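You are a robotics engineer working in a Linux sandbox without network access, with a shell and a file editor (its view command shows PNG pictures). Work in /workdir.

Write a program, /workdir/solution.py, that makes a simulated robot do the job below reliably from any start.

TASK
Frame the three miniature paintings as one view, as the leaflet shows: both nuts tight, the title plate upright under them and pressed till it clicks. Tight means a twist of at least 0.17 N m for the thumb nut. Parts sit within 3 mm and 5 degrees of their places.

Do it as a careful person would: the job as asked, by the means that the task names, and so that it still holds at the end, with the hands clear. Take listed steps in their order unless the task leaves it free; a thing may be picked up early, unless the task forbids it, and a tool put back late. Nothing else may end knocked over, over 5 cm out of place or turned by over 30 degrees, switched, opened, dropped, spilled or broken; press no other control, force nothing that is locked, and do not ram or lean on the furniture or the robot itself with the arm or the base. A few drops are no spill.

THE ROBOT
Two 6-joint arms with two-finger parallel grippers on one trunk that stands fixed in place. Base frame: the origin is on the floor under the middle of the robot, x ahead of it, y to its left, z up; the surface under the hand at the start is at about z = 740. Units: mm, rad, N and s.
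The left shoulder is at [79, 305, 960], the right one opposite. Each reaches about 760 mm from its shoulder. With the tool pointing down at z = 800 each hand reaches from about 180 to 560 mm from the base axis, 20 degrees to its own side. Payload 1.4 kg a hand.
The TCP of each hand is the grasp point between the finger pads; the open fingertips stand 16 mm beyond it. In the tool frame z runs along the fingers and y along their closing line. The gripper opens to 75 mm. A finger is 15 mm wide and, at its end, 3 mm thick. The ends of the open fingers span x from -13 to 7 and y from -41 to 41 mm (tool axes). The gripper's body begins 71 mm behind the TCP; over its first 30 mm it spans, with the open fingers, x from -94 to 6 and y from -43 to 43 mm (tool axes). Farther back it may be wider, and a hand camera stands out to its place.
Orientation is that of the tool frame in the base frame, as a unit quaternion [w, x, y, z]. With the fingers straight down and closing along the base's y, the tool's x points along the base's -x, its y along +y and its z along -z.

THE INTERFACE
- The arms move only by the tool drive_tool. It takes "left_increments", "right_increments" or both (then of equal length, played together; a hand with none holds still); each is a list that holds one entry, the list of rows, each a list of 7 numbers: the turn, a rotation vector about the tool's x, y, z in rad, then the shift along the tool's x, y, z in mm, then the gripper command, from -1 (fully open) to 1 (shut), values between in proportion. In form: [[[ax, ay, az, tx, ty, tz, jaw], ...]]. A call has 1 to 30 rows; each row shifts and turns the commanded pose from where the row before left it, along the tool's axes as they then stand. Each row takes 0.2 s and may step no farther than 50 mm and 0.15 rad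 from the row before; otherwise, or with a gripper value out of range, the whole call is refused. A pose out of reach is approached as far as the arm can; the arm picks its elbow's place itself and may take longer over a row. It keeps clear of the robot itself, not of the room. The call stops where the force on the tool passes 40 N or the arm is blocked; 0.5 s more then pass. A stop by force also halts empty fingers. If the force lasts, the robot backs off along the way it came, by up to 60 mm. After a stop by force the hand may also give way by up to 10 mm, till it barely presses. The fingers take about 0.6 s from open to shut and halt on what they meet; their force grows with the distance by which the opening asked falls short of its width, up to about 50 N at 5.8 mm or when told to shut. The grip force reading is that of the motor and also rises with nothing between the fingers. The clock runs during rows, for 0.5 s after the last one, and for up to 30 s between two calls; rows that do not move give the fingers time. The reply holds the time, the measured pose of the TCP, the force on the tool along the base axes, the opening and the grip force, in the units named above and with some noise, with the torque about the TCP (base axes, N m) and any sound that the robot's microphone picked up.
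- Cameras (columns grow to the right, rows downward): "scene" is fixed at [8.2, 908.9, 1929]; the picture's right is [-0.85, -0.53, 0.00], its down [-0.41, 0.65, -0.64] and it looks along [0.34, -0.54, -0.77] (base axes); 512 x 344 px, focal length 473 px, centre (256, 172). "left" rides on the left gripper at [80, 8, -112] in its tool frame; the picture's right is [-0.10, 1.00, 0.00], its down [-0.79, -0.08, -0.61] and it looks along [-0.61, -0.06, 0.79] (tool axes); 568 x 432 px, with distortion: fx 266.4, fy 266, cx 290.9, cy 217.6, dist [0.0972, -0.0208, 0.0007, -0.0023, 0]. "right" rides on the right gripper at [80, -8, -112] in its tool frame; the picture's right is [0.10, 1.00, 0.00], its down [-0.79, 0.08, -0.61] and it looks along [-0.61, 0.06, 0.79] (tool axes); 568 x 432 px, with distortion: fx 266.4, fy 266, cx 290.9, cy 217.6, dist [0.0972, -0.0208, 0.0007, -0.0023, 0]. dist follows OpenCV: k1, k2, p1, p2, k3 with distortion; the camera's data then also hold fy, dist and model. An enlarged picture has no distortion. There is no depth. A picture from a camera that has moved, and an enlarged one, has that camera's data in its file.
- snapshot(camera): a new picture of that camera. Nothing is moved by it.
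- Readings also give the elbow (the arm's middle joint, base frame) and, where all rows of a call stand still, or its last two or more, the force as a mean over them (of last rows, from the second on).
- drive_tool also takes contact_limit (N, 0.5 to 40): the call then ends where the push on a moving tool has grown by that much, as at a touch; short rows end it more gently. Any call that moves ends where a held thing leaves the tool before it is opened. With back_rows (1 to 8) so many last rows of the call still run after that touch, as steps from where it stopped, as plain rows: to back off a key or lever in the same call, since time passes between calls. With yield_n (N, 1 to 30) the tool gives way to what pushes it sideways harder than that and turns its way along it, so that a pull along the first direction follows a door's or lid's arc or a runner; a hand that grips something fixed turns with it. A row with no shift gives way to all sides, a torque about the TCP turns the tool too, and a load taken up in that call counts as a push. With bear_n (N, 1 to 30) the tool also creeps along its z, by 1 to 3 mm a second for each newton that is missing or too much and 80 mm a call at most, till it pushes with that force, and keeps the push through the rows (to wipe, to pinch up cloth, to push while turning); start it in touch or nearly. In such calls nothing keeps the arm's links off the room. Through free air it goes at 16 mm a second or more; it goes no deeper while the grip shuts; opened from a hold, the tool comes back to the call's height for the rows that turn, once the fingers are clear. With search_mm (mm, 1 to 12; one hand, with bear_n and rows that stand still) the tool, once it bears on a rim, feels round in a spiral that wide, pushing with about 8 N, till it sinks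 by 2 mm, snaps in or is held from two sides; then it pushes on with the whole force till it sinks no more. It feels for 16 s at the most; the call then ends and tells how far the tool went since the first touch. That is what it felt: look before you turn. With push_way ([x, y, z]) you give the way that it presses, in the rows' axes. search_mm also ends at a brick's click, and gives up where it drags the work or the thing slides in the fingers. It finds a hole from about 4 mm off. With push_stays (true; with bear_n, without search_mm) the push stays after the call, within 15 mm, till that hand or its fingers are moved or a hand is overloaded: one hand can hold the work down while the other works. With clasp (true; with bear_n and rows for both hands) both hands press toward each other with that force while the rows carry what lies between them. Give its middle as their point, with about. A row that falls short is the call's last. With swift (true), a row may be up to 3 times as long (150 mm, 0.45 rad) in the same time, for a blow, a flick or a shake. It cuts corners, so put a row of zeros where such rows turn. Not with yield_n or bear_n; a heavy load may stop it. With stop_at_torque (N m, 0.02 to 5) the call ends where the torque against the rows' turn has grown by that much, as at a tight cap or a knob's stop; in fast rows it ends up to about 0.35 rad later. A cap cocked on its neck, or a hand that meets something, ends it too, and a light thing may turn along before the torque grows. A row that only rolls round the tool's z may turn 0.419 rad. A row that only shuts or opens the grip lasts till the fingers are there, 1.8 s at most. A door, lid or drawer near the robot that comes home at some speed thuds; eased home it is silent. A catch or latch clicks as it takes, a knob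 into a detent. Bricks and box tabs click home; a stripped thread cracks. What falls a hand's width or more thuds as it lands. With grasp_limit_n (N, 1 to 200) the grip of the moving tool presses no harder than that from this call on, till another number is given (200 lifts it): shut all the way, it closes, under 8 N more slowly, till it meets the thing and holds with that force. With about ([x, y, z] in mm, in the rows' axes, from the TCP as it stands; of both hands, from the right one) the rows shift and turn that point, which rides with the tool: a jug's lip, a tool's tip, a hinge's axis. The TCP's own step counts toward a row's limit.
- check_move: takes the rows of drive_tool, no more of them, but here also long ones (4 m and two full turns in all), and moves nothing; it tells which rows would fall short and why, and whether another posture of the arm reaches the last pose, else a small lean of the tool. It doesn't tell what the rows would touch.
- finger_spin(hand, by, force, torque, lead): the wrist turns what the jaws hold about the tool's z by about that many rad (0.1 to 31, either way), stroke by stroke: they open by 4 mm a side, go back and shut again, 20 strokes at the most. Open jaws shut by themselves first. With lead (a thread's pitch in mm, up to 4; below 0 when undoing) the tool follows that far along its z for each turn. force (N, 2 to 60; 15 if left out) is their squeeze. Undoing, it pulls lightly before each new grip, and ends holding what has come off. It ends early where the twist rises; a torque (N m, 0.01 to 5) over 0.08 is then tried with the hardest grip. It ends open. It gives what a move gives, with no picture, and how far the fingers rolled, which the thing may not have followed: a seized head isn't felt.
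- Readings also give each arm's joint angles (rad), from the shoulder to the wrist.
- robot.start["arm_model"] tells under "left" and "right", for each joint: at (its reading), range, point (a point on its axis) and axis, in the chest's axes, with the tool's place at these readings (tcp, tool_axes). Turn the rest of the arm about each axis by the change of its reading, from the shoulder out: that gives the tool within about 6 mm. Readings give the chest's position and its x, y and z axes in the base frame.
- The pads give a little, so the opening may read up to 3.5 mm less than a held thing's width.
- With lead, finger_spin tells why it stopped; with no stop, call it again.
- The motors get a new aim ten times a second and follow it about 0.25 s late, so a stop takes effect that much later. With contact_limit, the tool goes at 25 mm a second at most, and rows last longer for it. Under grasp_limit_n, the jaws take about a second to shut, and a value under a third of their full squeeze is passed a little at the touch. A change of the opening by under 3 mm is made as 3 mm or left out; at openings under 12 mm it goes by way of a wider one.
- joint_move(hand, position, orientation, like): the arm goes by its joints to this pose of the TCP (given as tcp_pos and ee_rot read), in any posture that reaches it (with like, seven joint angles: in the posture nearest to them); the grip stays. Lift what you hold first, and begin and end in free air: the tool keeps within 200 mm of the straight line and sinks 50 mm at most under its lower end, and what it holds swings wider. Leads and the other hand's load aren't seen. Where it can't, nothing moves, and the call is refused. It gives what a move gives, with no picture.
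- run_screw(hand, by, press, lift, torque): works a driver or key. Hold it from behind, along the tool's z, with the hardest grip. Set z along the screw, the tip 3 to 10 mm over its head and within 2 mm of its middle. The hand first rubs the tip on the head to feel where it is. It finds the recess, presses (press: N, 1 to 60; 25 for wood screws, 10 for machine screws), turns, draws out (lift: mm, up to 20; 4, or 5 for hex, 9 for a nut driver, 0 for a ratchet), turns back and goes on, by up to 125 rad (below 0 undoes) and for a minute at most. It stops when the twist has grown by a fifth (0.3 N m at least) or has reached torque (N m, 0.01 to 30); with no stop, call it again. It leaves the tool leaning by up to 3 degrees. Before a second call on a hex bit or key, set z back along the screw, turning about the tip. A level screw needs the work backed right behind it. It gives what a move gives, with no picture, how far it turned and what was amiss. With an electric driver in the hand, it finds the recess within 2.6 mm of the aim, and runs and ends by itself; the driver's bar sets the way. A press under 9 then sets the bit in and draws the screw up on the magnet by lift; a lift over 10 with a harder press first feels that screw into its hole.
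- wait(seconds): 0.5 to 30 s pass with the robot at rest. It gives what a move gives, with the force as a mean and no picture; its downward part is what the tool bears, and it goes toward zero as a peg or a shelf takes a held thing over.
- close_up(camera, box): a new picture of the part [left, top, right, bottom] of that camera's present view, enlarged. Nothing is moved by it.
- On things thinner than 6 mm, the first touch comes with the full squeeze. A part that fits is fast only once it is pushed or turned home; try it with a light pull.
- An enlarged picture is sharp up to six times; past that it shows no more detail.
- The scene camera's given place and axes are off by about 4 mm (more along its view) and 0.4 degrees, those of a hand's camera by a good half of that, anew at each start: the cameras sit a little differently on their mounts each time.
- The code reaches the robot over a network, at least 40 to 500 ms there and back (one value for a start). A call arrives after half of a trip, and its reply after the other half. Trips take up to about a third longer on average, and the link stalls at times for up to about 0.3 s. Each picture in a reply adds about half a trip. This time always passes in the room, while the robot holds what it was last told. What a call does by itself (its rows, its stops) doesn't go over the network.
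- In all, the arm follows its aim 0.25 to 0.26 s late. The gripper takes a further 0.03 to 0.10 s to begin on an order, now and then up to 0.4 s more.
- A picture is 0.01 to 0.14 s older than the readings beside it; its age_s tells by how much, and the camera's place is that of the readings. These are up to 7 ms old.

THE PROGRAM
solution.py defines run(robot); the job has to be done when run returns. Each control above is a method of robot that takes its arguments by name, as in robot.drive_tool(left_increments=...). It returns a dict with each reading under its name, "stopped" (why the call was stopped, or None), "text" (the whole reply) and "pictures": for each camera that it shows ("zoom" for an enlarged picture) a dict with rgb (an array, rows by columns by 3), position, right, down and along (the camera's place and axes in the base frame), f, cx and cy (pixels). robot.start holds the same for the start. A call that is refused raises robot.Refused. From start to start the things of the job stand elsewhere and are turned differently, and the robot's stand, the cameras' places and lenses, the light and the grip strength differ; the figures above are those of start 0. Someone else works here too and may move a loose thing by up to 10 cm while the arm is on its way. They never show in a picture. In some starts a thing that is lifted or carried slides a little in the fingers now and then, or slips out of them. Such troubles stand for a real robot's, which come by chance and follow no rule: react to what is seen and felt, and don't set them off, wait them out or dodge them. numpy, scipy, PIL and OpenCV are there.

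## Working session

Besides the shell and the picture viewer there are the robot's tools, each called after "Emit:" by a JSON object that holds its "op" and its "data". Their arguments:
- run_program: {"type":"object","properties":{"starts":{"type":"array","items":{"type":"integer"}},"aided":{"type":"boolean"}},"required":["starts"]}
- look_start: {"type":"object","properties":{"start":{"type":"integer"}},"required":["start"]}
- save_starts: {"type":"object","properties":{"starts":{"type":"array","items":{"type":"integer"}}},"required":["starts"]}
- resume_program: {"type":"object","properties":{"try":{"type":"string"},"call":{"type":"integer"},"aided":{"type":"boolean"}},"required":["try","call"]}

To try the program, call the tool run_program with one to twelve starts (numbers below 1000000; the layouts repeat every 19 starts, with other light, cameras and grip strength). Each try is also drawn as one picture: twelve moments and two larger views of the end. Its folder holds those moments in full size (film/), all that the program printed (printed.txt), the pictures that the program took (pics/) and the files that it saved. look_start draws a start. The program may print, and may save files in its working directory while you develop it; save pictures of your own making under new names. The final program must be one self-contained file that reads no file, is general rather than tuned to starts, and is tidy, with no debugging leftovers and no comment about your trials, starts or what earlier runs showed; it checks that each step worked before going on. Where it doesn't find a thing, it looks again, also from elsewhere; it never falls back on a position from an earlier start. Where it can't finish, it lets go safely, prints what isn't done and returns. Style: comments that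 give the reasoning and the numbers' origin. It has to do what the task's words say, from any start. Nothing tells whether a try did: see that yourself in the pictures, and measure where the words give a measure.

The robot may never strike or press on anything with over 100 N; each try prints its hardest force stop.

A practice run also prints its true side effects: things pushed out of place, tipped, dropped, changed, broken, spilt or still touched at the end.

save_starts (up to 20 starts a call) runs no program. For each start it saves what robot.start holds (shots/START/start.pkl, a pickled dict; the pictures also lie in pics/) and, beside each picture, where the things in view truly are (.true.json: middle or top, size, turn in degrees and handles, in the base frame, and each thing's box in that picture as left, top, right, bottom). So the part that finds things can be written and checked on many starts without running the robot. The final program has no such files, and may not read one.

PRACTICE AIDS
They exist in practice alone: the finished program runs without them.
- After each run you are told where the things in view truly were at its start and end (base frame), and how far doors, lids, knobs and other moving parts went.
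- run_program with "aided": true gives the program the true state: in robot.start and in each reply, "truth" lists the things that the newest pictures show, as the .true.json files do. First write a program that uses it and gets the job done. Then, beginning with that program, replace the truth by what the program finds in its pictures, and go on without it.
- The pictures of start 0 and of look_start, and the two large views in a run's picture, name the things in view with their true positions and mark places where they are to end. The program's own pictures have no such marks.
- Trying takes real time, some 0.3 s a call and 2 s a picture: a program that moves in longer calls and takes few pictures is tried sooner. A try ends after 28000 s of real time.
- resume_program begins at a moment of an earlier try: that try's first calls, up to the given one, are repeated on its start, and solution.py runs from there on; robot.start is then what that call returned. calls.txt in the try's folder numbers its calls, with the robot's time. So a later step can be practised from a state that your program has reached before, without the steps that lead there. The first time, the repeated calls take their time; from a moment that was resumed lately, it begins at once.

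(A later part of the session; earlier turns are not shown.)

```bash
cd /workdir; sed -n 290,540p src/j_job.py
```

```text
                aim = shift(*aim) @ seat
                arm.arrive(shift(z=entry + 3) @ aim, (1, 1.8), self.guides(arm), 2)
            felt = self.sink(arm, aim)
            arm.relax()
            self.check_hold(arm)
            stale = felt < enough + 2
            say('felt %.1f' % felt, attempt, truth_on_board(thing))  #dev
            if stale:
                seen = self.measure(arm, goal)
                ends = arm.miss(seen, self.guides(arm))[1]
                say('heights %.1f' % arm.height(seen), ends, truth_on_board(thing))  #dev
                if (felt + arm.height(seen)) / 2 < enough and np.ptp(ends) < 15:
                    return
            arm.glide(shift(z=entry + 6) @ aim, speed=8)
        thing.failures.append((arm, seat))
        raise Setback('the %s would not go on' % thing.name)

    def seated(self, arm, thing, rise=0.0):
        """Looks whether a thing that was let go lies in its place: that must explain the pictures about as well
        as any pose near it. If not, it is given the pose that does, or none."""
        goal, grip, views = shift(z=rise) @ thing.goal, thing.grip, []
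        ends = np.array([(x, 0, 0) for x in grip.guides], float)
        for look in range(2):
            thing.pose, thing.last_seen = goal, goal[:3, 3]
            views.append(self.sight(arm))
            others, spin = self.bodies(thing), 1 / max(grip.guides[-1], 30)
            flat = refine(views, thing.shape, goal, [1.5, 1.5, 0.3, 0.003, 0.003, spin], others, reaches=(8, 5, 3))
            loose = [4, 4, 8, 0.1, 0.1, 4 * spin]
            starts = [flat.pose, shift(z=grip.entry) @ goal, fit_near(views[-1], thing.shape, goal, others, 10, loose).pose]
            starts += [goal @ shift(z=grip.entry / 2) @ turn(1, k * grip.entry * spin / 2) for k in (-1, 1)]
            free = max((refine(views, thing.shape, goal, loose, others, start=s, reaches=(8, 5, 3)) for s in starts),
                       key=lambda f: f.support)
            share, off = flat.support / max(free.support, 1e-9), length(apply(flat.pose, ends) - apply(goal, ends)).max()
            show_fit(flat, 'seated ' + thing.name)  #dev
            say('SEATED', thing.name, '%.2f %d share %.2f off %.1f' % (flat.score, flat.support, share, off), pp(inv(goal) @ flat.pose), pp(inv(goal) @ free.pose), truth_on_board(thing))  #dev
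            # One picture cannot tell a thing that is too high from one that is too near, and a long rail fills two.
            if look or (share > 0.9 and flat.score > 0.45 and off < grip.play - 0.6 and grip is not LONG_GRIP):
                break
            points = apply(goal, skin(thing.shape))
            far = length(points - arm.pose[:3, 3])
            pose = vantage(arm, points[far >= np.median(far)] if grip is LONG_GRIP else points, self.obstacles(), unlike=views)
            if pose is None:
                break
            self.travel(arm, pose, 75)
        say('upright', uprightness(views, thing, flat.pose))  #dev
        if share > 0.8 and flat.score > 0.25 and off < grip.play:
            return True
        thing.pose = shift(z=max(goal[2, 3] - free.pose[2, 3], 0)) @ free.pose if free.score > 0.3 else None
        return False

    def dropped_in(self, thing):
        """Looks whether a thing that was lost over its place lies there."""
        if thing.pose is not None or length((thing.last_seen - thing.goal[:3, 3])[:2]) > 30:
            return False
        arm = min(self.arms, key=lambda a: length((a.base - thing.goal)[:2, 3]))
        pose = vantage(arm, apply(thing.goal, skin(thing.shape)), self.obstacles())
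        if pose is not None:
            self.travel(arm, pose, 75)
        return pose is not None and self.seated(arm, thing)

    def put_in(self, thing):
        if not self.dropped_in(thing):
            arm, goal = self.fetch(thing)
            self.lower(arm, goal)
            self.release(arm, 40)
            if not self.seated(arm, thing):
                raise Setback('the %s does not lie right' % thing.name)
        thing.placed = True

    # ----- the nuts

    @staticmethod
    def twist_on(arm):
        """The clockwise twist on the hand (N m): the mean of the reading and of the roll joint's wind-up."""
        wound = (arm.q - inverse(inv(arm.foot) @ arm.aim)[0])[5] * STIFFNESS[5]
        return (arm.reply[arm.name + '_moment'][2] + wound) / 2

    def tighten(self, arm, axis, grasp, angle, limit):
        """Turns on in steps of 3 degrees, each some 0.05 N m. Returns the greatest twist."""
        arm.grip(0, grasp_limit_n=200)
        twists = [0.0]
        for angle in np.arange(angle + 3 * DEG, limit, 3 * DEG)[:12]:
            arm.steer(axis @ turn(2, -angle) @ grasp)
            twists.append(self.twist_on(arm))
            if twists[-1] > TIGHT or (len(twists) > 4 and twists[-1] < TIGHT / 2):
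                break
        say('tighten', np.array(twists), arm.opening)  #dev
        return max(twists)

    def stroke(self, arm, nut, axis, grasp, span):
        """Turns the nut in the fingers clockwise. True once it is tight."""
        angles = np.linspace(0, span, int(span / 0.25) + 2)[1:]
        stopped = arm.steer(axis @ turn(2, -angles) @ grasp, swift=True, stop_at_torque=0.12)
        angle = wrap(-heading(inv(axis) @ arm.pose @ inv(grasp)) - span / 2) + span / 2
        say('stroke %.0f %.2f' % (angle / DEG, self.twist_on(arm)), arm.opening, stopped, nut_truth())  #dev
        if not 20 < arm.opening < 27:
            raise Setback('the fingers came off the %s' % nut.name)
        nut.turned += angle
        return (stopped or self.twist_on(arm) > TIGHT / 2) and self.tighten(arm, axis, grasp, angle, span + 4 * DEG) > TIGHT

    def run_down(self, arm, nut):
        """Screws a nut on its stud down, stroke by stroke, until it is tight."""
        _, grasp, start, span = strokes(arm, nut, self.obstacles(nut))[0]
        over, first = shift(z=22), start @ grasp
        for _ in range(int(2 * np.pi * (THREAD / PITCH + 4) / span) + 3):
            # The hand goes back above the nut: it wanders by 5 mm on the way, and could catch on the rail.
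            arm.grip(nut.grip.open)
            angle = wrap(-heading(inv(start) @ arm.pose @ inv(grasp)) - span / 2) + span / 2
            back = over @ start @ turn(2, -np.linspace(angle, 0, int(abs(angle) / 0.33) + 2)) @ grasp
            arm.steer(np.concatenate([back[:1], back, shift(z=np.array([22, 14, 8, 4, 0])) @ first]), swift=True)
            aside, up = arm.miss(first, [PAD[:3, 3]])
            say('back', apply(arm.pose, PAD[:3, 3]) - apply(first, PAD[:3, 3]))  #dev
            if aside > 2.5 or abs(up[0]) > 2.5:
                arm.arrive(first, (2, 2))
            arm.grip(0, grasp_limit_n=35)
            if self.stroke(arm, nut, shift(z=-2) @ start, grasp, span):
                return
        raise Setback('the %s does not get tight' % nut.name)

    def start_thread(self, nut):
        """Sets a nut on its stud and gives it a first turn before letting go. Returns the arm."""
        arm, goal = self.fetch(nut)
        self.lower(arm, goal)
        span = min(strokes(arm, nut, self.obstacles(nut)), key=lambda way: abs(way[1][2, 0] - arm.taken[0][2, 0]))[3]
        arm.grip(0, grasp_limit_n=35)
        nut.pose, nut.turned, arm.load = nut.goal, 0.0, None
        self.stroke(arm, nut, shift(z=-5) @ goal, inv(goal) @ arm.pose, span)
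        return arm

    def return_to(self, nut):
        """Goes back to a nut that was set on its stud. Returns the arm.
        Lifting one that is on would lift the board, so it is taken anew only if it is seen elsewhere."""
        arm = min(self.arms, key=lambda a: (strokes(a, nut, self.obstacles(nut)) + [[np.inf]])[0][0])
        _, grasp, start, _ = strokes(arm, nut, self.obstacles(nut))[0]
        over = arm.within_reach(shift(z=35) @ start @ grasp)
        self.travel(arm, over, nut.grip.open)
        if not self.seated(arm, nut, max(THREAD - PITCH * nut.turned / (2 * np.pi), 0)):
            if nut.pose is None:
                self.seek(nut, nut.last_seen)
            if length((nut.pose - nut.goal)[:2, 3]) > 8:
                nut.turned = None
                return self.start_thread(nut)
        nut.pose = nut.goal
        self.travel(arm, over, nut.grip.open)
        return arm

    def screw_on(self, nut):
        arm = self.start_thread(nut) if nut.turned is None else self.return_to(nut)
        self.run_down(arm, nut)
        say('turns', nut.turned / 2 / np.pi, nut_truth())  #dev
        arm.relax()
        arm.grip(nut.grip.open)
        arm.glide(shift(z=20) @ arm.pose, arm.within_reach(shift(z=40) @ arm.pose), speed=15)
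        if not self.seated(arm, nut):
            raise Setback('the %s does not lie right' % nut.name)
        nut.placed = True

    # ----- the plate

    def press(self, plate):
        """Presses the plate home with the shut fingertips, harder each time, till it is heard to snap."""
        G, cost = grasps(plate, True)
        tips = np.array([(x, 0, 16) for x in FINGER[0][1:3]])
        ends = apply(G, tips)
        # A leaning hand touches with one corner of its tips; that goes on the plate's middle,
        # which stands 1.3 mm proud until it has snapped.
        share = np.clip(0.5 + (ends[:, 0, 2] - ends[:, 1, 2]) / 3, 0, 1)[:, None]
        points = tips[0] + share * (tips[1] - tips[0])
        tools = plate.goal @ shift(*(21.3 * UP - ends[:, 0] - share * (ends[:, 1] - ends[:, 0])).T) @ G
        costs = np.array([cost + ease(arm, tools, 0, self.obstacles(plate)) + plate.grudge(arm, tools) for arm in self.arms])
        side, k = np.unravel_index(costs.argmin(), costs.shape)
        arm, tool, point = self.arms[side], tools[k], points[k]
        plate.failures.append((arm, tool))  # a second try is made in another way
        self.travel(arm, arm.within_reach(shift(z=25) @ tool), 0)
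        self.sight(arm)
        arm.arrive(shift(z=5) @ tool, (1.2, 2), [point])
        arm.glide(shift(z=-3) @ tool, speed=3)
        heard = False
        for force_n in 5, 10, 14, 18, 22, 26, 30:
            aside, up = arm.miss(tool, [point])
            # If it stands this high under a light push, its pins are not in their holes.
            if aside > 5 or (force_n == 10 and up[0] > 2.5) or arm.push(shift(z=up[0]) @ tool, force_n, point):
                break
            say('press', force_n, apply(arm.pose, point) - apply(tool, point), force(arm), truth_of('title'))  #dev
            if heard:  # that was one more, in case only one pin had gone home
                break
            heard = arm.heard_snap
        arm.relax()
        arm.glide(shift(z=20) @ arm.pose, arm.within_reach(shift(z=45) @ arm.pose), speed=15)
        arm.grip(plate.grip.open + 20)
        return arm

    def fit_plate(self, plate):
        if not plate.placed:
            for arm in self.arms:
                arm.heard_snap = False
            self.put_in(plate)
        arm = self.press(plate)
        if not any(a.heard_snap for a in self.arms):
            plate.placed = self.seated(arm, plate)
            raise Setback('the plate did not click in')

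    # ----- the whole

    def recover(self):
        """Takes the hands up from what they touch. A load that is still held stays in the fingers."""
        for arm in self.arms:
            if not arm.parked:
                arm.relax()
                if arm.load and not self.holds(arm):
                    (thing, grasp), arm.load = arm.load, None
                    thing.pose, thing.last_seen = None, (arm.pose @ inv(grasp))[:3, 3]
                if not arm.load:
                    arm.grip(min(arm.opening + 12, 75))
                arm.glide(arm.within_reach(shift(z=max(CARRY + 25 - arm.pose[2, 3], 5)) @ arm.pose))

    def persist(self, step, *things):
        """Does a step, with new tries after a setback. Returns what stood in its way at last, or None."""
        for _ in range(7):
            try:
                if self.trouble:
                    self.recover()
                self.trouble = None
                return step(*things)
            except Exception as setback:  # a refused call, or a fit that breaks down on an odd picture, is one too
                say('SETBACK', setback, '' if isinstance(setback, Setback) else __import__('traceback').format_exc())  #dev
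                save_state(self, 'setback')  #dev
                print('Setback: %s.' % setback)
                self.trouble = setback
                self.setbacks += 1
        return self.trouble

    def withdraw(self):
        """Lays down whatever is still held, and takes both hands away."""
        for arm in filter(self.holds, self.arms):
            self.set_aside(arm)
        for arm in self.arms:
            self.park(arm)

    def steps(self):
        """The leaflet's steps, in its order."""
        names = 'yellow painting', 'blue painting', 'green painting', 'plain rail', 'marked rail', 'left rail', 'right rail'
        return [(self.put_in, name) for name in names] + [(self.screw_on, 'left nut'), (self.screw_on, 'right nut'), (self.fit_plate, 'plate')]
```

```bash
cd /workdir; cat dev/hooks.py; cat exp/all.py exp/survey.py; cat dev/bs.py dev/bm.py; cat build.py
```

```text
# ---- development hooks
import pickle,time,os
np.set_printoptions(precision=2,suppress=True,linewidth=170)
DEV=dict(views=[],calls=[],t0=time.time(),n=0)
def say(*a):
    if os.getcwd()=='/workdir': return
    with open('log.txt','a') as f: print('%4.0f #%d'%(time.time()-DEV['t0'],DEV['n']),*a,file=f)
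def note_view(v):
    v.number=DEV['n']
    if os.getcwd()=='/workdir': return
    pic=dict(v.picture,rgb=cv2.imencode('.png',np.asarray(v.picture['rgb']),[cv2.IMWRITE_PNG_COMPRESSION,1])[1])
    with open('views.pkl','ab') as f: pickle.dump(dict(n=DEV['n'],hand=v.arm.name,q=v.q,opening=v.opening,picture=pic,errors=v.arm.errors.copy(),stand=v.arm.stand,green=v.arm.table_green,load=v.arm.load and (v.arm.load[0].name,v.arm.load[1]),taken=v.arm.taken),f)
def note_call(arm,rows,options):
    DEV['calls'].append(dict(n=DEV['n'],hand=arm.name,rows=rows,options=options,aim=arm.aim,q=arm.q,reply={k:v for k,v in arm.reply.items() if k not in('pictures','truth')}))
    if arm.reply['stopped']: say('STOP',arm.name,arm.reply['stopped'])
    snd=[l for l in arm.reply['text'].split('\n') if not l.startswith(('left_','right_','time','chest','left joints allow','right joints allow'))]
    if snd: say('TEXT',snd)
class Counted:
    def __init__(s,r): s._r=r; s.start=r.start; s.Refused=r.Refused; DEV['truth']=r.start.get('truth')
    def __getattr__(s,k):
        def f(**a):
            DEV['n']+=1; r=getattr(s._r,k)(**a)
            if r.get('truth'): DEV['truth']=r['truth']
            return r
        return f
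def dev_save(robot,**extra):
    pickle.dump(dict(start=robot.start,views=DEV['views'],calls=DEV['calls'],**extra),open('log.pkl','wb'))
def draw(fit,scale=1):
    ims=[];k=0
    for o in fit.outlines:
        im=cv2.resize(np.asarray(o.view.picture['rgb'])[...,::-1].copy(),None,fx=scale,fy=scale,interpolation=cv2.INTER_CUBIC)
        uv=o.view.project(apply(fit.pose,o.points))
        for p in uv:
            h=fit.hits[k];k+=1
            cv2.circle(im,tuple(int(round(((x+.5)*scale-.5)*16)) for x in p),16,(255,0,255) if h>.25 else (0,0,255),-1,cv2.LINE_AA,4)
        ims.append(im)
    return ims
def show_fit(fit,tag):
    if os.getcwd()=='/workdir': return
    os.makedirs('fits',exist_ok=True)
    for i,im in enumerate(draw(fit)):
        cv2.putText(im,'%s %.2f %d'%(tag,fit.score,fit.support),(4,424),0,.5,(0,255,255),1)
        cv2.imwrite('fits/%03d_%s%s.jpg'%(DEV['n'],tag.replace(' ','_'),i or ''),im)
def pp(T): return '[%.1f %.1f %.1f | %.1f %.1f %.1f]'%(*T[:3,3],*(Rotation.from_matrix(T[:3,:3]).as_euler('xyz')/DEG))
class FakeRobot:
    def __init__(s,start): s.start=start
def replay(run):
    d=f'/workdir/runs/{run}/'
    L=pickle.load(open(d+'log.pkl','rb')) if os.path.exists(d+'log.pkl') else dict(start=pickle.load(open(d+'start.pkl','rb')))
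    if os.path.exists(d+'views.pkl'):
        L['views']=[]; f=open(d+'views.pkl','rb')
        while f.peek(1): L['views'].append(pickle.load(f))
    return L,{h:Arm(FakeRobot(L['start']),h) for h in('left','right')}
def review(arms,rec,own=False,masked=True):
    a=arms[rec['hand']]; a.opening=rec['opening']
    if own: a.errors=rec['errors'].copy(); a.stand=rec['stand']; a.table_green=rec.get('green',a.table_green)
    pic=rec['picture']
    if np.ndim(pic['rgb'])<3: pic=dict(pic,rgb=cv2.imdecode(pic['rgb'],1))
    v=a.view(pic,masked); v.number=rec['n']; return v
import json,io
def save_state(b,tag):
    os.makedirs('state',exist_ok=True)
    S=dict(leaflet=b.leaflet,things={n:{k:v for k,v in t.__dict__.items() if k not in('shape','grip','failures')} for n,t in b.things.items()},n=DEV['n'],
           failures={n:[(a.name,T) for a,T in t.failures] for n,t in b.things.items()},
           arms=[dict({k:v for k,v in a.__dict__.items() if k not in('robot','lens','reply','load')},held=a.load and (a.load[0].name,a.load[1])) for a in b.arms],rest=b.rest,setbacks=b.setbacks)
    pickle.dump(S,open('state/%03d_%s.pkl'%(DEV['n'],tag.replace(' ','_')),'wb')); say('STATE',tag)
def load_state(cls,robot,path):
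    S=pickle.load(open(path,'rb')); run=os.path.dirname(os.path.dirname(path))
    live=robot.start; robot.start=pickle.load(open(run+'/start.pkl','rb')); b=cls(robot); pickle.dump(robot.start,open('start.pkl','wb')); b.leaflet=S['leaflet']; DEV['n']=S['n']
    if 'rest' in S['things']:
        T=S['things'].pop('rest')['pose']; S['things']['plate']['pose']=T@HALF_TURN if T[0,0]<0 else T
    b.rest=S.get('rest'); b.setbacks=S.get('setbacks',0)
    for n,d in S['things'].items(): b.things[n].__dict__.update({k:v for k,v in d.items() if k not in('goal','alike','size','colours')})
    if b.rest is not None: b.things['plate'].shape=PLATE
    for a,d in zip(b.arms,S['arms']):
        a.__dict__.update(d)
        if d.get('held'): a.load=b.things[d['held'][0]],d['held'][1]
    for t in b.things.values(): t.failures=[(b.arms[h=='right'],T) for h,T in S.get('failures',{}).get(t.name,[])]
    return b
def begin(cls,robot):
    "resumes from the state named in dev/resume.txt if the robot's clock has run"
    robot=Counted(robot)
    if robot.start.get('time',1)!=0 or 'arm_model' not in robot.start: return load_state(cls,robot,open('/workdir/dev/resume.txt').read().strip()),True
    pickle.dump(robot.start,open('start.pkl','wb')); return cls(robot),False
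def dump(): pickle.dump(dict(start=pickle.load(open('start.pkl','rb')),views=DEV['views'],calls=DEV['calls']),open('log.pkl','wb'))
def force(a): return np.array(a.reply[a.name+'_force'])
def nut_truth(): return [(t['centre'],t['yaw'],t['tilt']) for t in DEV.get('truth') or [] if 'nut' in t['name'] and t['centre'][2]>770]
def truth_of(*tag): return [(t['name'],t['centre'],t['yaw'],t['tilt']) for t in DEV.get('truth') or [] if any(k in t['name'] for k in tag)]
def truth_on_board(thing):
    "true offset from the goal, board frame"
    L=DEV.get('truth') or []
    DEV['board']=next((t for t in L if 'board' in t['name']),DEV.get('board'))
    if not DEV['board']: return ''
    key=thing.name.split()[-1]; key={'rail':'long' if thing.grip is LONG_GRIP else 'short'}.get(key,key)
    c=DEV['board']['centre']; due=apply(thing.goal,(thing.shape.low+thing.shape.high)/2)
    off=[(np.array([c[1]-t['centre'][1],t['centre'][0]-c[0],t['centre'][2]-740])-due,t) for t in L if key in t['name']]
    if not off: return ''
    o,t=min(off,key=lambda v:length(v[0])); return 'TRUE %s yaw %s tilt %s'%(o.round(1),t['yaw'],t['tilt'])
def crops(fit,size=300,pad=12):
    out=[];k=0
    for o in fit.outlines:
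        uv=o.view.project(apply(fit.pose,o.points)); c=(uv.min(0)+uv.max(0))/2; r=np.ptp(uv,axis=0).max()/2+pad; s=size/2/r
        A=np.array([[s,0,size/2-s*c[0]],[0,s,size/2-s*c[1]]]); im=cv2.warpAffine(np.asarray(o.view.picture['rgb'])[...,::-1].copy(),A,(size,size),flags=cv2.INTER_CUBIC)
        for p in uv:
            cv2.circle(im,tuple(int(round(x*16)) for x in A@[*p,1]),24,(255,0,255) if fit.hits[k]>.25 else (0,0,255),-1,cv2.LINE_AA,4); k+=1
        cv2.putText(im,'#%d %.2f %d'%(o.view.number,fit.score,fit.support),(4,size-6),0,.5,(0,255,255),1)
        out.append(im)
    return out
def tile(ims,cols,out='/tmp/m.png'):
    ims=list(ims)+[0*ims[0]]*(-len(ims)%cols); cv2.imwrite(out,np.vstack([np.hstack(ims[i:i+cols]) for i in range(0,len(ims),cols)]))
def run(robot):
    b,resumed=begin(Job,robot)
    trouble=None
    try:
        if not resumed: trouble=b.persist(b.survey); save_state(b,'survey')
        elif any(a.load for a in b.arms) or 'setback' in open('/workdir/dev/resume.txt').read(): b.trouble='resumed'
        for step,n in b.steps():
            t=b.things[n]
            if trouble or (t.placed and n!='plate') or n in SKIP: continue
            say('=====',n); trouble=b.persist(step,t); save_state(b,n)
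        b.persist(b.withdraw)
        say('GAVE UP %s'%trouble if trouble else 'DONE'); print('GAVE UP %s'%trouble if trouble else 'Done.')
    finally: dump(); save_state(b,'end')
SKIP=()
def run(robot):
    robot=Counted(robot); arms=[Arm(robot,h) for h in('left','right')]; scene=[]
    def at(a,az,r,z,lean,roll=0,side=0):
        return a.foot@turn(2,az*DEG*a.outward)@shift(r,0,z-960)@turn(1,-lean*DEG)@turn(0,side*DEG)@turn(2,roll*DEG)@DOWN
    def park(a): a.follow([a.joints(at(a,55,240,980,-5))],48)
    try:
        for a in arms: park(a)
        scene.append(robot.snapshot(camera='scene')['pictures']['scene'])
        for a in arms:
            DEV['tag']='survey'
            a.snapshot()
            for p in ((40,420,960,22),(8,420,960,22),(-25,420,960,22),(-55,400,960,15),(-50,250,980,-5),(0,250,980,-5)):
                a.follow([a.joints(at(a,*p))],48,rest=1); a.snapshot()
                if p[0]==0:
                    DEV['tag']='finger'; a.close_up(apply(a.pose,np.concatenate(finger_hulls(75)[::3])),masked=False)
            DEV['tag']='calib'
            b=np.array([505,-100])-a.foot[:2,3]; az=np.arctan2(b[1],b[0])/DEG*a.outward; r=length(b)
            for p in ((az-4*a.outward,min(r-20,490),880,12,-85),(az,min(r-20,500),870,25,0,15),(az+4*a.outward,min(r-20,490),880,12,85)):
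                a.follow([a.joints(at(a,*p))],48,rest=1); a.snapshot()
            a.follow([a.joints(at(a,0,250,980,-5))],48); park(a)
    finally: dev_save(robot,scene=scene)
"""offline survey benchmark: bs.py RUN ..."""
import sys,lib
from lib import *
from multiprocessing import Pool
LAY=pickle.load(open('/workdir/dev/layouts.pkl','rb'))
BP={s:[t['centre'][:2] for t in LAY[s] if t['name']=='backing board'] for s in LAY}; BP[9]=[(530,-100)]; BP[0]=[(580,0)]; BP[12]=[(530,-150)]; BP[14]=[(530,0)]
def truth(run):
    s=int(run.split('start')[1])%19; W=turn(2,np.pi/2)@shift(-BP[s][0][0],-BP[s][0][1],-740)
    return [(t['name'],W@shift(*t['centre'][:2],740)@turn(2,t['yaw']*DEG)) for t in LAY[s]]
KEY={'plain':'long','marked':'long','yellow':'paint','blue':'paint','green':'paint','plate':'title','left rail':'short','right rail':'short','nut':'nut'}
def err(run,t):
    if t.pose is None: return np.inf,0
    key=next(v for k,v in KEY.items() if k in t.name)
    return min((length((T-t.pose)[:2,3]),abs(wrap(2*(heading(T)-heading(t.pose))))/2/DEG*(key!='nut')) for n,T in truth(run) if key in n)
class Off(Job):
    def __init__(s,run):
        s.L,_=replay(run); Job.__init__(s,FakeRobot(s.L['start'])); s.todo={}; s.log=[]
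        for a in s.arms:
            R=[r for r in s.L['views'] if r['hand']==a.name and r['n']>0]
            plain=[r for r in R if r['picture']['f']<270]; zoom=[r for r in R if r['picture']['f']>270 and r['n']<60]
            second=[r for r in plain[6:12] if r['n']<75 and r['opening']>70]
            s.todo[a]=dict(first=plain[:6],fingers=zoom[0],board=[r for r in zoom[1:4] if r['picture']['f']<430],second=second if len(second)==6 else [])
            a.close_up=lambda *_,a=a,**k: s.get(a,s.todo[a]['fingers'],False)
    def get(s,a,r,masked=True): return review({a.name:a},r,masked=masked)
    def sweep(s,a,st): return [s.get(a,r) for r in s.todo[a]['first' if st is SURVEY else 'second']]
    def board_views(s,a): return (s.get(a,r) for r in s.todo[a]['board'])
    def park(s,a): pass
    def find(s,things,views,*a): s.views=views; return Job.find(s,things,views,*a)
def one(run,verbose=False):
    b=Off(run); log=[]; lib.say=lambda *a: log.append(a); t0=time.time()
    try: b.survey()
    except Setback as e: return b,'%s FAILED %s'%(run,e)+''.join('\n   '+' '.join(map(str,l)) for l in log if verbose or l[0]=='board')
    sc={l[1]:l[2] for l in log if l[0]=='find'}; E=[err(run,t) for t in b.things.values()]
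    out='%s %2.0fs n%d sight %s '%(run[:3]+run[9:],time.time()-t0,len(b.views),' '.join('%d(%.1f)'%(len(a.sightings),np.median(a.misfit)) for a in b.arms))
    out+=' '.join('%s%s/%s'%(n[0]+n.split()[-1][0],sc[n][1:],'%.0f'%e[0] if e[0]<8 and e[1]<8 else 'XX' if np.isfinite(e[0]) else '--') for n,e in zip(b.things,E))
    return b,out+''.join('\n   '+' '.join(map(str,l)) for l in log if verbose)
def text(run): return one(run,'-v' in sys.argv)[1]
if __name__=='__main__':
    import glob; cv2.setNumThreads(1)
    runs=sorted(os.path.basename(d) for p in sys.argv[1:] if p[0]!='-' for d in glob.glob('runs/'+p))
    with Pool(2) as p:
        for t in p.imap(text,runs): print(t,flush=True)
"""bm.py RUN...: class maps of the offline survey with true and found places"""
from bs import *
PAL=np.array([(60,80,70),(255,255,255),(228,197,145),(170,60,40),(255,140,0),(255,255,0),(0,80,255),(0,255,0),(255,0,255),(0,255,255)],np.float32)
def map_image(M):
    im=(M.shares@PAL[:M.shares.shape[-1]])[::-1,:,::-1].astype(np.uint8).copy(); im[M.seen[::-1]==0]=(40,0,40); return im
def px(M,p): return ((p[...,:2]-M.origin)/M.CELL*[1,-1]+[0,M.places.shape[0]-1])
def pic(run):
    b,t=one(run); print(t)
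    M=TableMap(b.views,(0,20),(640,300)); im=cv2.resize(map_image(M),None,fx=1.5,fy=1.5)
    for n,T in truth(run): cv2.circle(im,tuple((1.5*px(M,T[:3,3])).astype(int).tolist()),2,(0,0,255),-1)
    for t in b.things.values():
        if t.pose is not None: cv2.polylines(im,[(1.5*px(M,apply(t.pose,t.shape.corners[[0,2,6,4]]*1.15))).astype(np.int32)],True,(255,0,255))
    cv2.putText(im,run,(4,16),0,.55,(255,255,255),1); return im
if __name__=='__main__':
    with Pool(2) as p: ims=p.map(pic,sys.argv[1:])
    ims+=[0*ims[0]]*(len(ims)%2)
    cv2.imwrite('/tmp/m.png',np.vstack([np.hstack(ims[i:i+2]) for i in range(0,len(ims),2)]))
#!/usr/bin/env python
"""build.py [final | EXPERIMENT]: joins src/*.py into solution.py; dev lines (#dev) are dropped in the final build."""
import glob,sys,re
mode=sys.argv[1] if len(sys.argv)>1 else 'dev'
text='\n\n'.join(open(f).read() for f in sorted(glob.glob('/workdir/src/*.py')))
if mode=='final': text=''.join(l for l in text.splitlines(True) if not l.rstrip().endswith('#dev'))
else:
    text+='\n\n'+open('/workdir/dev/hooks.py').read()
    if mode not in('dev','lib'): text+='\n\n'+open(f'/workdir/exp/{mode}.py').read()
open('/workdir/dev/lib.py' if mode=='lib' else '/workdir/solution.py','w').write(text)
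compile(text,'solution.py','exec')
```

```bash
cd /workdir; export OMP_NUM_THREADS=1 OPENBLAS_NUM_THREADS=1; ./build.py lib; time ./py dev/bm.py 031_start38 031_start50
```

```text
03138 14s n18 sight 3(2.0) 6(2.0) pr.61/1 mr.58/2 yp.52/XX bp.76/2 gp.55/5 pp.67/2 lr.68/7 rr.53/1 ln.54/1 rn.54/2
03150 24s n30 sight 5(1.3) 8(2.2) pr.51/2 mr.49/4 yp.79/4 bp.40/XX gp.76/1 pp.69/2 lr.81/1 rr.71/1 ln.63/5 rn.61/1
real	0m25.575s
user	0m39.096s
sys	0m0.482s
```

View /tmp/m.png

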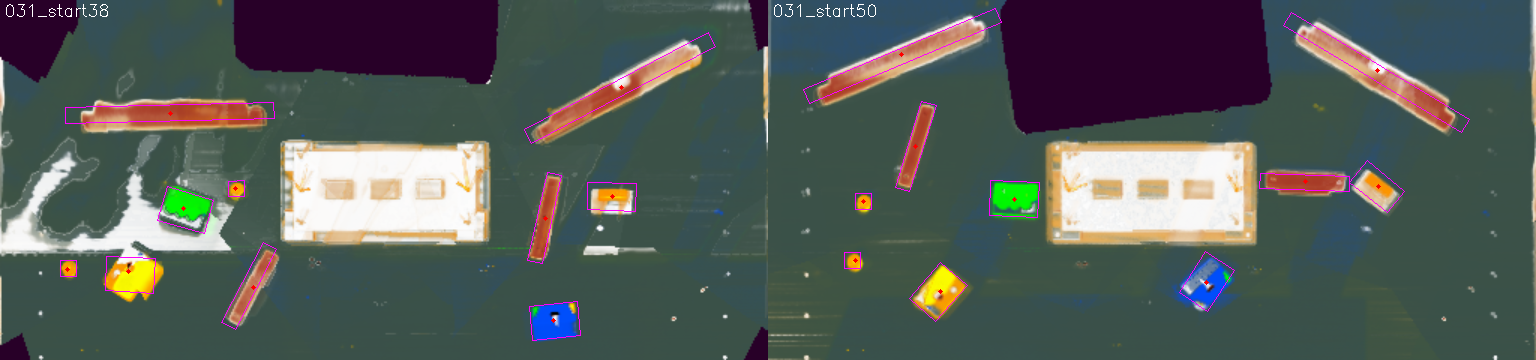

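```bash
cd /workdir; grep -n "SETBACK" runs/031_*/log.txt | cut -c1-170 | head -70; grep -o "title[^)]*)" runs/031_start50/log.txt | tail -5; grep -h "SEATED" runs/031_*/log.txt | awk '{for(i=1;i<=NF;i++) if($i=="share" && $(i+1)<0.9) print}' | cut -c1-230 | head -40
```

```text
runs/031_start38/log.txt:100: 200 #77 SETBACK the fingers missed the yellow painting 
runs/031_start38/log.txt:108: 221 #86 SETBACK the fingers missed the yellow painting 
runs/031_start38/log.txt:117: 241 #96 SETBACK the fingers missed the yellow painting 
runs/031_start38/log.txt:129: 271 #109 SETBACK the fingers missed the yellow painting 
runs/031_start38/log.txt:140: 297 #121 SETBACK the fingers missed the yellow painting 
runs/031_start38/log.txt:152: 327 #134 SETBACK the fingers missed the yellow painting 
runs/031_start38/log.txt:155: 334 #137 SETBACK the yellow painting cannot be gripped where it lies 
runs/031_start40/log.txt:121: 248 #99 SETBACK the right arm was stopped: stopped in row 9 (right hand): the held thing left the tool; the commanded pose is now the measur
runs/031_start40/log.txt:167: 369 #159 SETBACK the blue painting was not found 
runs/031_start40/log.txt:214: 482 #220 SETBACK the blue painting was not found 
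runs/031_start40/log.txt:261: 595 #281 SETBACK the blue painting was not found 
runs/031_start40/log.txt:308: 712 #342 SETBACK the blue painting was not found 
runs/031_start40/log.txt:355: 831 #403 SETBACK the blue painting was not found 
runs/031_start40/log.txt:402: 931 #464 SETBACK the blue painting was not found 
runs/031_start41/log.txt:447:1475 #420 SETBACK the left nut does not lie right 
runs/031_start43/log.txt:665:2472 #658 SETBACK the fingers missed the plate 
runs/031_start43/log.txt:679:2507 #672 SETBACK the fingers missed the plate 
runs/031_start45/log.txt:123: 322 #124 SETBACK the yellow painting was not found 
runs/031_start45/log.txt:170: 453 #185 SETBACK the yellow painting was not found 
runs/031_start45/log.txt:217: 589 #246 SETBACK the yellow painting was not found 
runs/031_start45/log.txt:264: 724 #307 SETBACK the yellow painting was not found 
runs/031_start45/log.txt:311: 856 #368 SETBACK the yellow painting was not found 
runs/031_start45/log.txt:358: 972 #429 SETBACK the yellow painting was not found 
runs/031_start45/log.txt:405:1112 #490 SETBACK the yellow painting was not found 
runs/031_start46/log.txt:91: 178 #73 SETBACK the blue painting slipped out 
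runs/031_start46/log.txt:184: 400 #161 SETBACK the left arm was stopped: stopped in row 5 (left hand): the held thing left the tool; the commanded pose is now the measure
runs/031_start46/log.txt:202: 435 #178 SETBACK the left arm was stopped: stopped in row 5 (left hand): the held thing left the tool; the commanded pose is now the measure
runs/031_start46/log.txt:275: 622 #243 SETBACK the plain rail does not lie right 
runs/031_start46/log.txt:325: 762 #306 SETBACK the plain rail was not found 
runs/031_start46/log.txt:346: 816 #325 SETBACK the fingers missed the plain rail 
runs/031_start46/log.txt:349: 822 #328 SETBACK the plain rail cannot be gripped where it lies 
runs/031_start46/log.txt:402: 950 #392 SETBACK the plain rail was not found 
runs/031_start47/log.txt:692:2865 #661 SETBACK the right nut would not go on 
runs/031_start48/log.txt:88: 167 #71 SETBACK the yellow painting does not lie right 
runs/031_start48/log.txt:120: 215 #100 SETBACK the yellow painting does not lie right 
runs/031_start48/log.txt:163: 302 #139 SETBACK the yellow painting does not lie right 
runs/031_start48/log.txt:193: 354 #167 SETBACK the yellow painting does not lie right 
runs/031_start48/log.txt:224: 420 #196 SETBACK the yellow painting does not lie right 
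runs/031_start48/log.txt:259: 485 #228 SETBACK the yellow painting does not lie right 
runs/031_start48/log.txt:291: 544 #258 SETBACK the yellow painting does not lie right 
runs/031_start49/log.txt:282: 746 #244 SETBACK the plain rail would not go on 
runs/031_start50/log.txt:640:2194 #624 SETBACK the plate slipped out 
runs/031_start50/log.txt:677:2299 #666 SETBACK the fingers missed the plate 
runs/031_start50/log.txt:688:2321 #677 SETBACK the fingers missed the plate 
runs/031_start50/log.txt:699:2343 #688 SETBACK the fingers missed the plate 
runs/031_start50/log.txt:720:2389 #705 SETBACK the fingers missed the plate 
runs/031_start50/log.txt:770:2554 #767 SETBACK the plate cannot be gripped where it lies 
runs/031_start50/log.txt:824:2742 #834 SETBACK the fingers missed the plate 
runs/031_start56/log.txt:90: 191 #73 SETBACK the blue painting slipped out 
runs/031_start56/log.txt:480:1618 #458 SETBACK the fingers missed the right nut 
runs/031_start56/log.txt:606:2319 #602 SETBACK the fingers missed the plate 
 517 #203 SEATED green painting 0.63 53 share 0.89 off 1.2 [-1.1 0.1 -0.4 | -0.0 0.1 -0.5] [-0.4 0.6 -2.5 | 1.3 -0.1 -0.5] TRUE [-1.   0.   0.2] yaw -90.0 tilt 0
 183 #74 SEATED yellow painting 0.69 41 share 0.87 off 0.9 [0.4 0.4 -0.7 | 0.1 0.0 -0.1] [1.6 0.3 -1.7 | 0.3 0.3 -0.1] TRUE [0.  0.  0.2] yaw -90.0 tilt 0
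1467 #418 SEATED left nut 0.35 34 share 0.68 off 0.9 [0.1 0.9 0.1 | 0.0 -0.0 0.2] [-3.1 -4.1 11.1 | 5.4 -0.6 1.7] TRUE [0.  0.  0.2] yaw 158.0 tilt 0
1475 #420 SEATED left nut 0.38 80 share 0.80 off 0.5 [0.4 0.3 0.1 | 0.0 -0.1 0.3] [0.7 1.5 -1.1 | 7.3 -3.2 0.1] TRUE [0.  0.  0.2] yaw 158.0 tilt 0
1485 #425 SEATED left nut 0.47 45 share 0.84 off 0.3 [0.0 0.1 -0.3 | 0.0 -0.0 -0.0] [-0.7 -1.2 -4.9 | 2.4 -1.6 1.3] TRUE [0.  0.  0.2] yaw 158.0 tilt 0
1551 #443 SEATED left nut 0.47 46 share 0.84 off 0.3 [-0.0 0.1 -0.2 | 0.0 -0.0 0.1] [-1.7 -1.9 -6.7 | 2.1 -0.8 0.4] TRUE [0.  1.  0.2] yaw 154.0 tilt 0
 348 #138 SEATED green painting 0.62 63 share 0.89 off 1.1 [-1.0 -0.1 -0.5 | -0.0 0.0 0.1] [-0.6 -0.3 -2.1 | -2.1 -2.5 -0.1] TRUE [1.  0.  0.2] yaw -90.0 tilt 0
1464 #447 SEATED left nut 0.54 46 share 0.80 off 0.6 [0.2 0.6 -0.1 | -0.0 -0.0 0.3] [0.5 -0.3 1.0 | 5.2 -6.8 1.5] TRUE [0.  1.  0.2] yaw 123.0 tilt 0
2646 #714 SEATED plate 0.41 12 share 0.86 off 1.4 [-1.2 0.3 -0.0 | 0.0 -0.0 -1.2] [-2.1 0.8 -1.3 | 2.0 -1.1 -1.9] TRUE [0.  0.  1.2] yaw -89.0 tilt 0
 616 #241 SEATED plain rail 0.03 3 share 0.40 off 0.6 [0.3 0.2 0.0 | 0.0 0.0 -0.2] [0.9 -3.4 9.1 | 0.7 5.6 -1.3] TRUE [-17.   19.    0.2] yaw 91.0 tilt 98
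 622 #243 SEATED plain rail 0.03 6 share 0.11 off 1.5 [-0.1 0.8 0.0 | -0.0 -0.0 0.3] [1.8 8.2 16.9 | 17.7 2.1 2.9] TRUE [-17.   19.    0.2] yaw 91.0 tilt 98
 775 #312 SEATED plain rail 0.18 19 share 0.79 off 5.2 [2.1 -3.3 -0.1 | 0.0 -0.0 0.6] [3.7 -4.6 2.4 | 1.6 -1.4 0.9] TRUE [-17.   19.    0.2] yaw 91.0 tilt 98
 782 #314 SEATED plain rail 0.10 21 share 0.27 off 2.7 [1.1 -2.2 0.0 | 0.0 0.1 0.1] [-2.9 13.8 2.3 | -10.3 -3.8 -2.5] TRUE [-17.   19.    0.2] yaw 91.0 tilt 98
 829 #333 SEATED plain rail 0.06 8 share 0.37 off 3.7 [1.9 1.5 0.0 | -0.0 -0.0 0.7] [10.2 -3.7 3.6 | -4.5 -1.2 2.5] TRUE [-17.   22.    0.2] yaw 93.0 tilt 98
 835 #335 SEATED plain rail 0.05 13 share 0.19 off 2.9 [-0.2 2.1 0.0 | -0.0 0.0 0.3] [-1.1 9.9 9.2 | -12.8 -5.1 -2.7] TRUE [-17.   22.    0.2] yaw 93.0 tilt 98
 410 #146 SEATED green painting 0.55 56 share 0.84 off 0.7 [0.2 -0.1 -0.7 | -0.0 -0.0 0.1] [1.1 0.3 -3.2 | 0.4 -1.2 0.0] TRUE [0.  0.  0.2] yaw -90.0 tilt 0
 161 #69 SEATED yellow painting 0.43 28 share 0.76 off 0.7 [-0.2 0.7 -0.1 | 0.0 -0.0 0.0] [0.7 0.8 0.7 | 0.4 -3.6 0.4] TRUE [0.  0.  0.2] yaw -90.0 tilt 0
 167 #71 SEATED yellow painting 0.35 38 share 0.71 off 0.8 [0.1 0.7 -0.2 | 0.0 -0.0 0.2] [0.8 0.7 0.4 | 0.5 -3.3 0.2] TRUE [0.  0.  0.2] yaw -90.0 tilt 0
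 209 #98 SEATED yellow painting 0.47 32 share 0.80 off 0.8 [-0.2 0.7 -0.1 | 0.0 -0.0 0.2] [0.8 0.7 0.4 | 0.3 -3.2 0.5] TRUE [ 0.  -1.   0.2] yaw -90.0 tilt 0
 215 #100 SEATED yellow painting 0.37 40 share 0.70 off 0.8 [0.1 0.6 -0.3 | 0.0 -0.0 0.1] [0.8 0.7 0.3 | 0.2 -2.8 0.3] TRUE [ 0.  -1.   0.2] yaw -90.0 tilt 0
 295 #137 SEATED yellow painting 0.46 32 share 0.82 off 0.8 [-0.1 0.6 -0.2 | 0.0 -0.0 0.3] [0.9 0.8 0.4 | 0.2 -3.3 0.4] TRUE [-1.  -1.   0.2] yaw -90.0 tilt 0
 302 #139 SEATED yellow painting 0.37 37 share 0.68 off 1.0 [0.1 0.8 -0.2 | 0.0 -0.0 0.4] [0.8 0.8 0.4 | 0.5 -3.0 0.5] TRUE [-1.  -1.   0.2] yaw -90.0 tilt 0
 348 #165 SEATED yellow painting 0.45 30 share 0.81 off 0.8 [-0.2 0.7 -0.1 | 0.0 -0.0 0.1] [0.8 0.7 0.5 | -0.2 -3.5 0.3] TRUE [0.  0.  0.2] yaw -90.0 tilt 0
 354 #167 SEATED yellow painting 0.36 38 share 0.70 off 0.9 [0.1 0.8 -0.3 | 0.0 -0.0 0.2] [0.7 0.9 0.4 | 0.3 -3.1 0.3] TRUE [0.  0.  0.2] yaw -90.0 tilt 0
 413 #194 SEATED yellow painting 0.48 33 share 0.82 off 0.7 [0.0 0.6 -0.1 | 0.0 -0.0 0.2] [1.1 0.6 0.1 | 0.1 -3.1 0.3] TRUE [0.  0.  0.2] yaw -90.0 tilt 0
 420 #196 SEATED yellow painting 0.38 42 share 0.71 off 0.8 [0.3 0.6 -0.3 | 0.0 -0.0 0.2] [0.9 0.6 0.1 | 0.2 -2.6 0.2] TRUE [0.  0.  0.2] yaw -90.0 tilt 0
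 479 #226 SEATED yellow painting 0.44 31 share 0.81 off 0.9 [-0.2 0.8 -0.1 | 0.0 -0.0 0.3] [0.7 0.9 0.7 | 0.2 -3.5 0.7] TRUE [0.  0.  0.2] yaw -90.0 tilt 0
 485 #228 SEATED yellow painting 0.35 39 share 0.73 off 1.0 [0.2 0.8 -0.3 | 0.0 -0.0 0.4] [0.8 0.9 0.4 | 0.3 -3.2 0.6] TRUE [0.  0.  0.2] yaw -90.0 tilt 0
 538 #256 SEATED yellow painting 0.47 32 share 0.82 off 0.8 [0.2 0.7 -0.2 | 0.0 -0.0 0.2] [1.4 0.7 -0.1 | 0.1 -3.0 0.4] TRUE [1.  0.  0.2] yaw -90.0 tilt 0
 544 #258 SEATED yellow painting 0.40 42 share 0.72 off 1.1 [0.5 0.8 -0.2 | 0.0 -0.0 0.4] [1.0 0.8 0.2 | 0.4 -2.5 0.3] TRUE [1.  0.  0.2] yaw -90.0 tilt 0
 286 #111 SEATED blue painting 0.13 17 share 0.59 off 2.7 [-2.5 0.7 0.0 | -0.0 -0.0 0.9] [-5.7 -2.6 -16.2 | 1.2 -1.5 0.1] TRUE [-76.    0.    0.2] yaw -89.0 tilt 0
 493 #194 SEATED green painting 0.69 55 share 0.88 off 0.8 [0.2 -0.2 -0.6 | 0.0 0.2 -0.4] [0.8 0.2 -1.4 | 0.8 0.7 0.0] TRUE [0.  0.  0.2] yaw -91.0 tilt 0
1587 #500 SEATED left nut 0.48 41 share 0.87 off 0.6 [-0.6 0.2 -0.1 | -0.0 -0.0 0.1] [-0.5 -0.8 0.3 | -1.1 -1.9 3.5] TRUE [0.  1.  0.2] yaw 26.0 tilt 0
 415 #157 SEATED green painting 0.65 64 share 0.88 off 0.6 [0.0 -0.3 -0.4 | 0.0 0.1 -0.3] [-0.9 -0.2 -2.2 | 0.6 1.7 0.0] TRUE [0.  0.  0.2] yaw -90.0 tilt 0
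2294 #594 SEATED right nut 0.64 59 share 0.82 off 0.4 [-0.1 0.2 -0.3 | -0.0 -0.0 -0.1] [-1.5 1.2 -6.1 | -4.0 0.3 0.2] TRUE [ 0.  -1.   0.2] yaw -18.0 tilt 0
```

```bash
cd /workdir; export OMP_NUM_THREADS=1; ls runs/031_start50 | head -20; grep -n -i "title\|plate" runs/031_start50/log.txt | sed -n 1,30p | cut -c1-200; grep -ril "title plate" runs/031_start50 --include=*.txt --include=*.json | head; grep -n "looks\|look " runs/031_start4[379]/log.txt | grep plate | cut -c1-200; grep -h "gripped plate\|gauge" runs/031_*/log.txt | cut -c1-200
```

```text
calls.txt
film
film.png
fits
log.pkl
log.txt
pics
printed.txt
solution.py
start.pkl
state
views.pkl
65:  99 #42 find plate 0.24 [-430.0 227.0 0.6 | 0.0 0.0 23.0]
89: 173 #67 find plate 0.54 [374.9 5.8 0.4 | -0.1 0.0 141.3]
625:2164 #612 ===== plate
626:2164 #612 PLAN plate ('right', True, '0.6', '[11.6 0.0 32.9 | 180.0 -15.0 180.0]', '[0.0 -54.0 18.8 | 0.0 0.0 0.0]')
628:2171 #614 look plate 0.62 95 [-1.0 2.1 -0.5 | 0.1 0.5 0.4]
629:2171 #614 title 0.81 0.42
637:2190 #623 gripped plate 13.8 [-0.4   0.25  0.83]
640:2194 #624 SETBACK the plate slipped out 
643:2204 #629 find plate 0.00 False
646:2210 #631 find plate 0.00 False
649:2219 #633 find plate 0.00 False
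657:2247 #645 find plate 0.00 False
666:2279 #658 find plate 0.29 [548.3 -382.0 -0.3 | -0.0 -0.0 -0.8]
668:2279 #658 PLAN plate ('right', True, '0.3', '[9.9 0.0 32.5 | 180.0 -5.0 180.0]', '[0.0 -54.0 18.8 | 0.0 0.0 0.0]')
671:2288 #661 look plate 0.39 41 [-9.3 -6.2 0.2 | 0.0 -0.0 0.8]
672:2288 #661 title 0.07 0.06
676:2299 #666 gripped plate 0.0 [-2.14  0.1  -1.35]
677:2299 #666 SETBACK the fingers missed the plate 
679:2304 #669 PLAN plate ('right', True, '3.2', '[6.4 0.0 33.5 | 180.0 15.0 180.0]', '[0.0 -54.0 18.8 | 0.0 0.0 0.0]')
681:2308 #671 look plate 0.32 31 [8.5 -1.8 0.3 | -0.0 0.1 0.3]
682:2308 #671 title 0.07 0.10
687:2321 #677 gripped plate 0.0 [ 1.05 -0.34 -0.66]
688:2321 #677 SETBACK the fingers missed the plate 
690:2326 #680 PLAN plate ('right', True, '4.9', '[-4.4 0.0 32.9 | 180.0 -15.0 180.0]', '[0.0 -54.0 18.8 | 0.0 0.0 0.0]')
692:2331 #682 look plate 0.31 34 [-4.1 -0.6 0.1 | 0.0 0.0 -0.2]
693:2331 #682 title 0.04 0.02
698:2343 #688 gripped plate 0.0 [-0.27  0.15 -3.4 ]
699:2343 #688 SETBACK the fingers missed the plate 
701:2348 #691 PLAN plate ('right', True, '7.6', '[5.5 0.0 33.7 | 180.0 20.0 180.0]', '[0.0 -54.0 18.8 | 0.0 0.0 0.0]')
703:2353 #693 look plate 0.27 27 [2.7 -0.6 0.1 | 0.0 0.0 0.1]
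runs/031_start43/log.txt:659:2461 #653 look plate 0.69 127 [1.1 0.3 0.3 | -0.7 -0.0 -0.1]
runs/031_start43/log.txt:669:2487 #663 look plate 0.73 119 [-0.4 -1.5 0.4 | 1.5 0.6 -0.4]
runs/031_start43/log.txt:683:2521 #677 look plate 0.66 129 [-1.6 7.6 0.3 | -1.1 -0.2 3.9]
runs/031_start47/log.txt:762:3415 #750 look plate 0.70 139 [0.7 0.4 0.4 | -0.7 -0.1 0.7]
runs/031_start49/log.txt:616:2329 #611 look plate 0.71 138 [0.9 0.9 0.4 | -0.4 -0.3 0.1]
3037 #840 gripped plate 14.0 [ 0.11 -0.09 -1.03]
3076 #850 gauge -4.0 below -2.9 [0.5 -0.9 4.1 | 0.1 9.3 0.7] [('title plate', [425.0, -159.0, 782.0], -90.0, 6)]
2116 #538 gripped plate 13.8 [-0.92 -0.26 -0.39]
2152 #548 gauge -2.0 below -1.8 [0.4 -2.4 2.0 | -0.0 -0.2 0.4] [('title plate', [424.0, -210.0, 780.0], -90.0, 1)]
2472 #658 gripped plate 0.0 [ 1.44 -0.2  -0.37]
2507 #672 gripped plate 0.0 [-1.38 -1.64  1.21]
2530 #681 gripped plate 13.7 [-0.06 -0.58 -2.4 ]
2566 #692 gauge -0.0 below 2.2 [1.0 -0.6 0.0 | 0.6 -1.0 1.4] [('title plate', [476.0, -107.0, 780.0], -89.0, 1)]
3426 #754 gripped plate 13.7 [ 0.46 -0.45 -0.62]
3470 #765 gauge -0.6 below -0.1 [-3.4 -1.2 0.6 | -0.0 -1.0 0.7] [('title plate', [474.0, -102.0, 780.0], -90.0, 1)]
2340 #616 gripped plate 13.8 [ 0.42 -1.37 -1.08]
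2376 #626 gauge -2.2 below -1.2 [-1.2 0.1 2.2 | 0.0 -2.6 0.6] [('title plate', [426.0, -155.0, 781.0], -89.0, 4)]
2190 #623 gripped plate 13.8 [-0.4   0.25  0.83]
2299 #666 gripped plate 0.0 [-2.14  0.1  -1.35]
2321 #677 gripped plate 0.0 [ 1.05 -0.34 -0.66]
2343 #688 gripped plate 0.0 [-0.27  0.15 -3.4 ]
2389 #705 gripped plate 0.0 [ 1.24 -0.13 -3.48]
2742 #834 gripped plate 0.0 [-0.29 -0.12 -2.85]
2319 #602 gripped plate 0.0 [0.31 0.07 0.29]
2344 #612 gripped plate 13.8 [-0.86  0.51 -1.55]
2383 #623 gauge 0.3 below 0.5 [0.1 1.8 -0.3 | 0.8 2.4 0.6] [('title plate', [427.0, -108.0, 780.0], -90.0, 0)]
```

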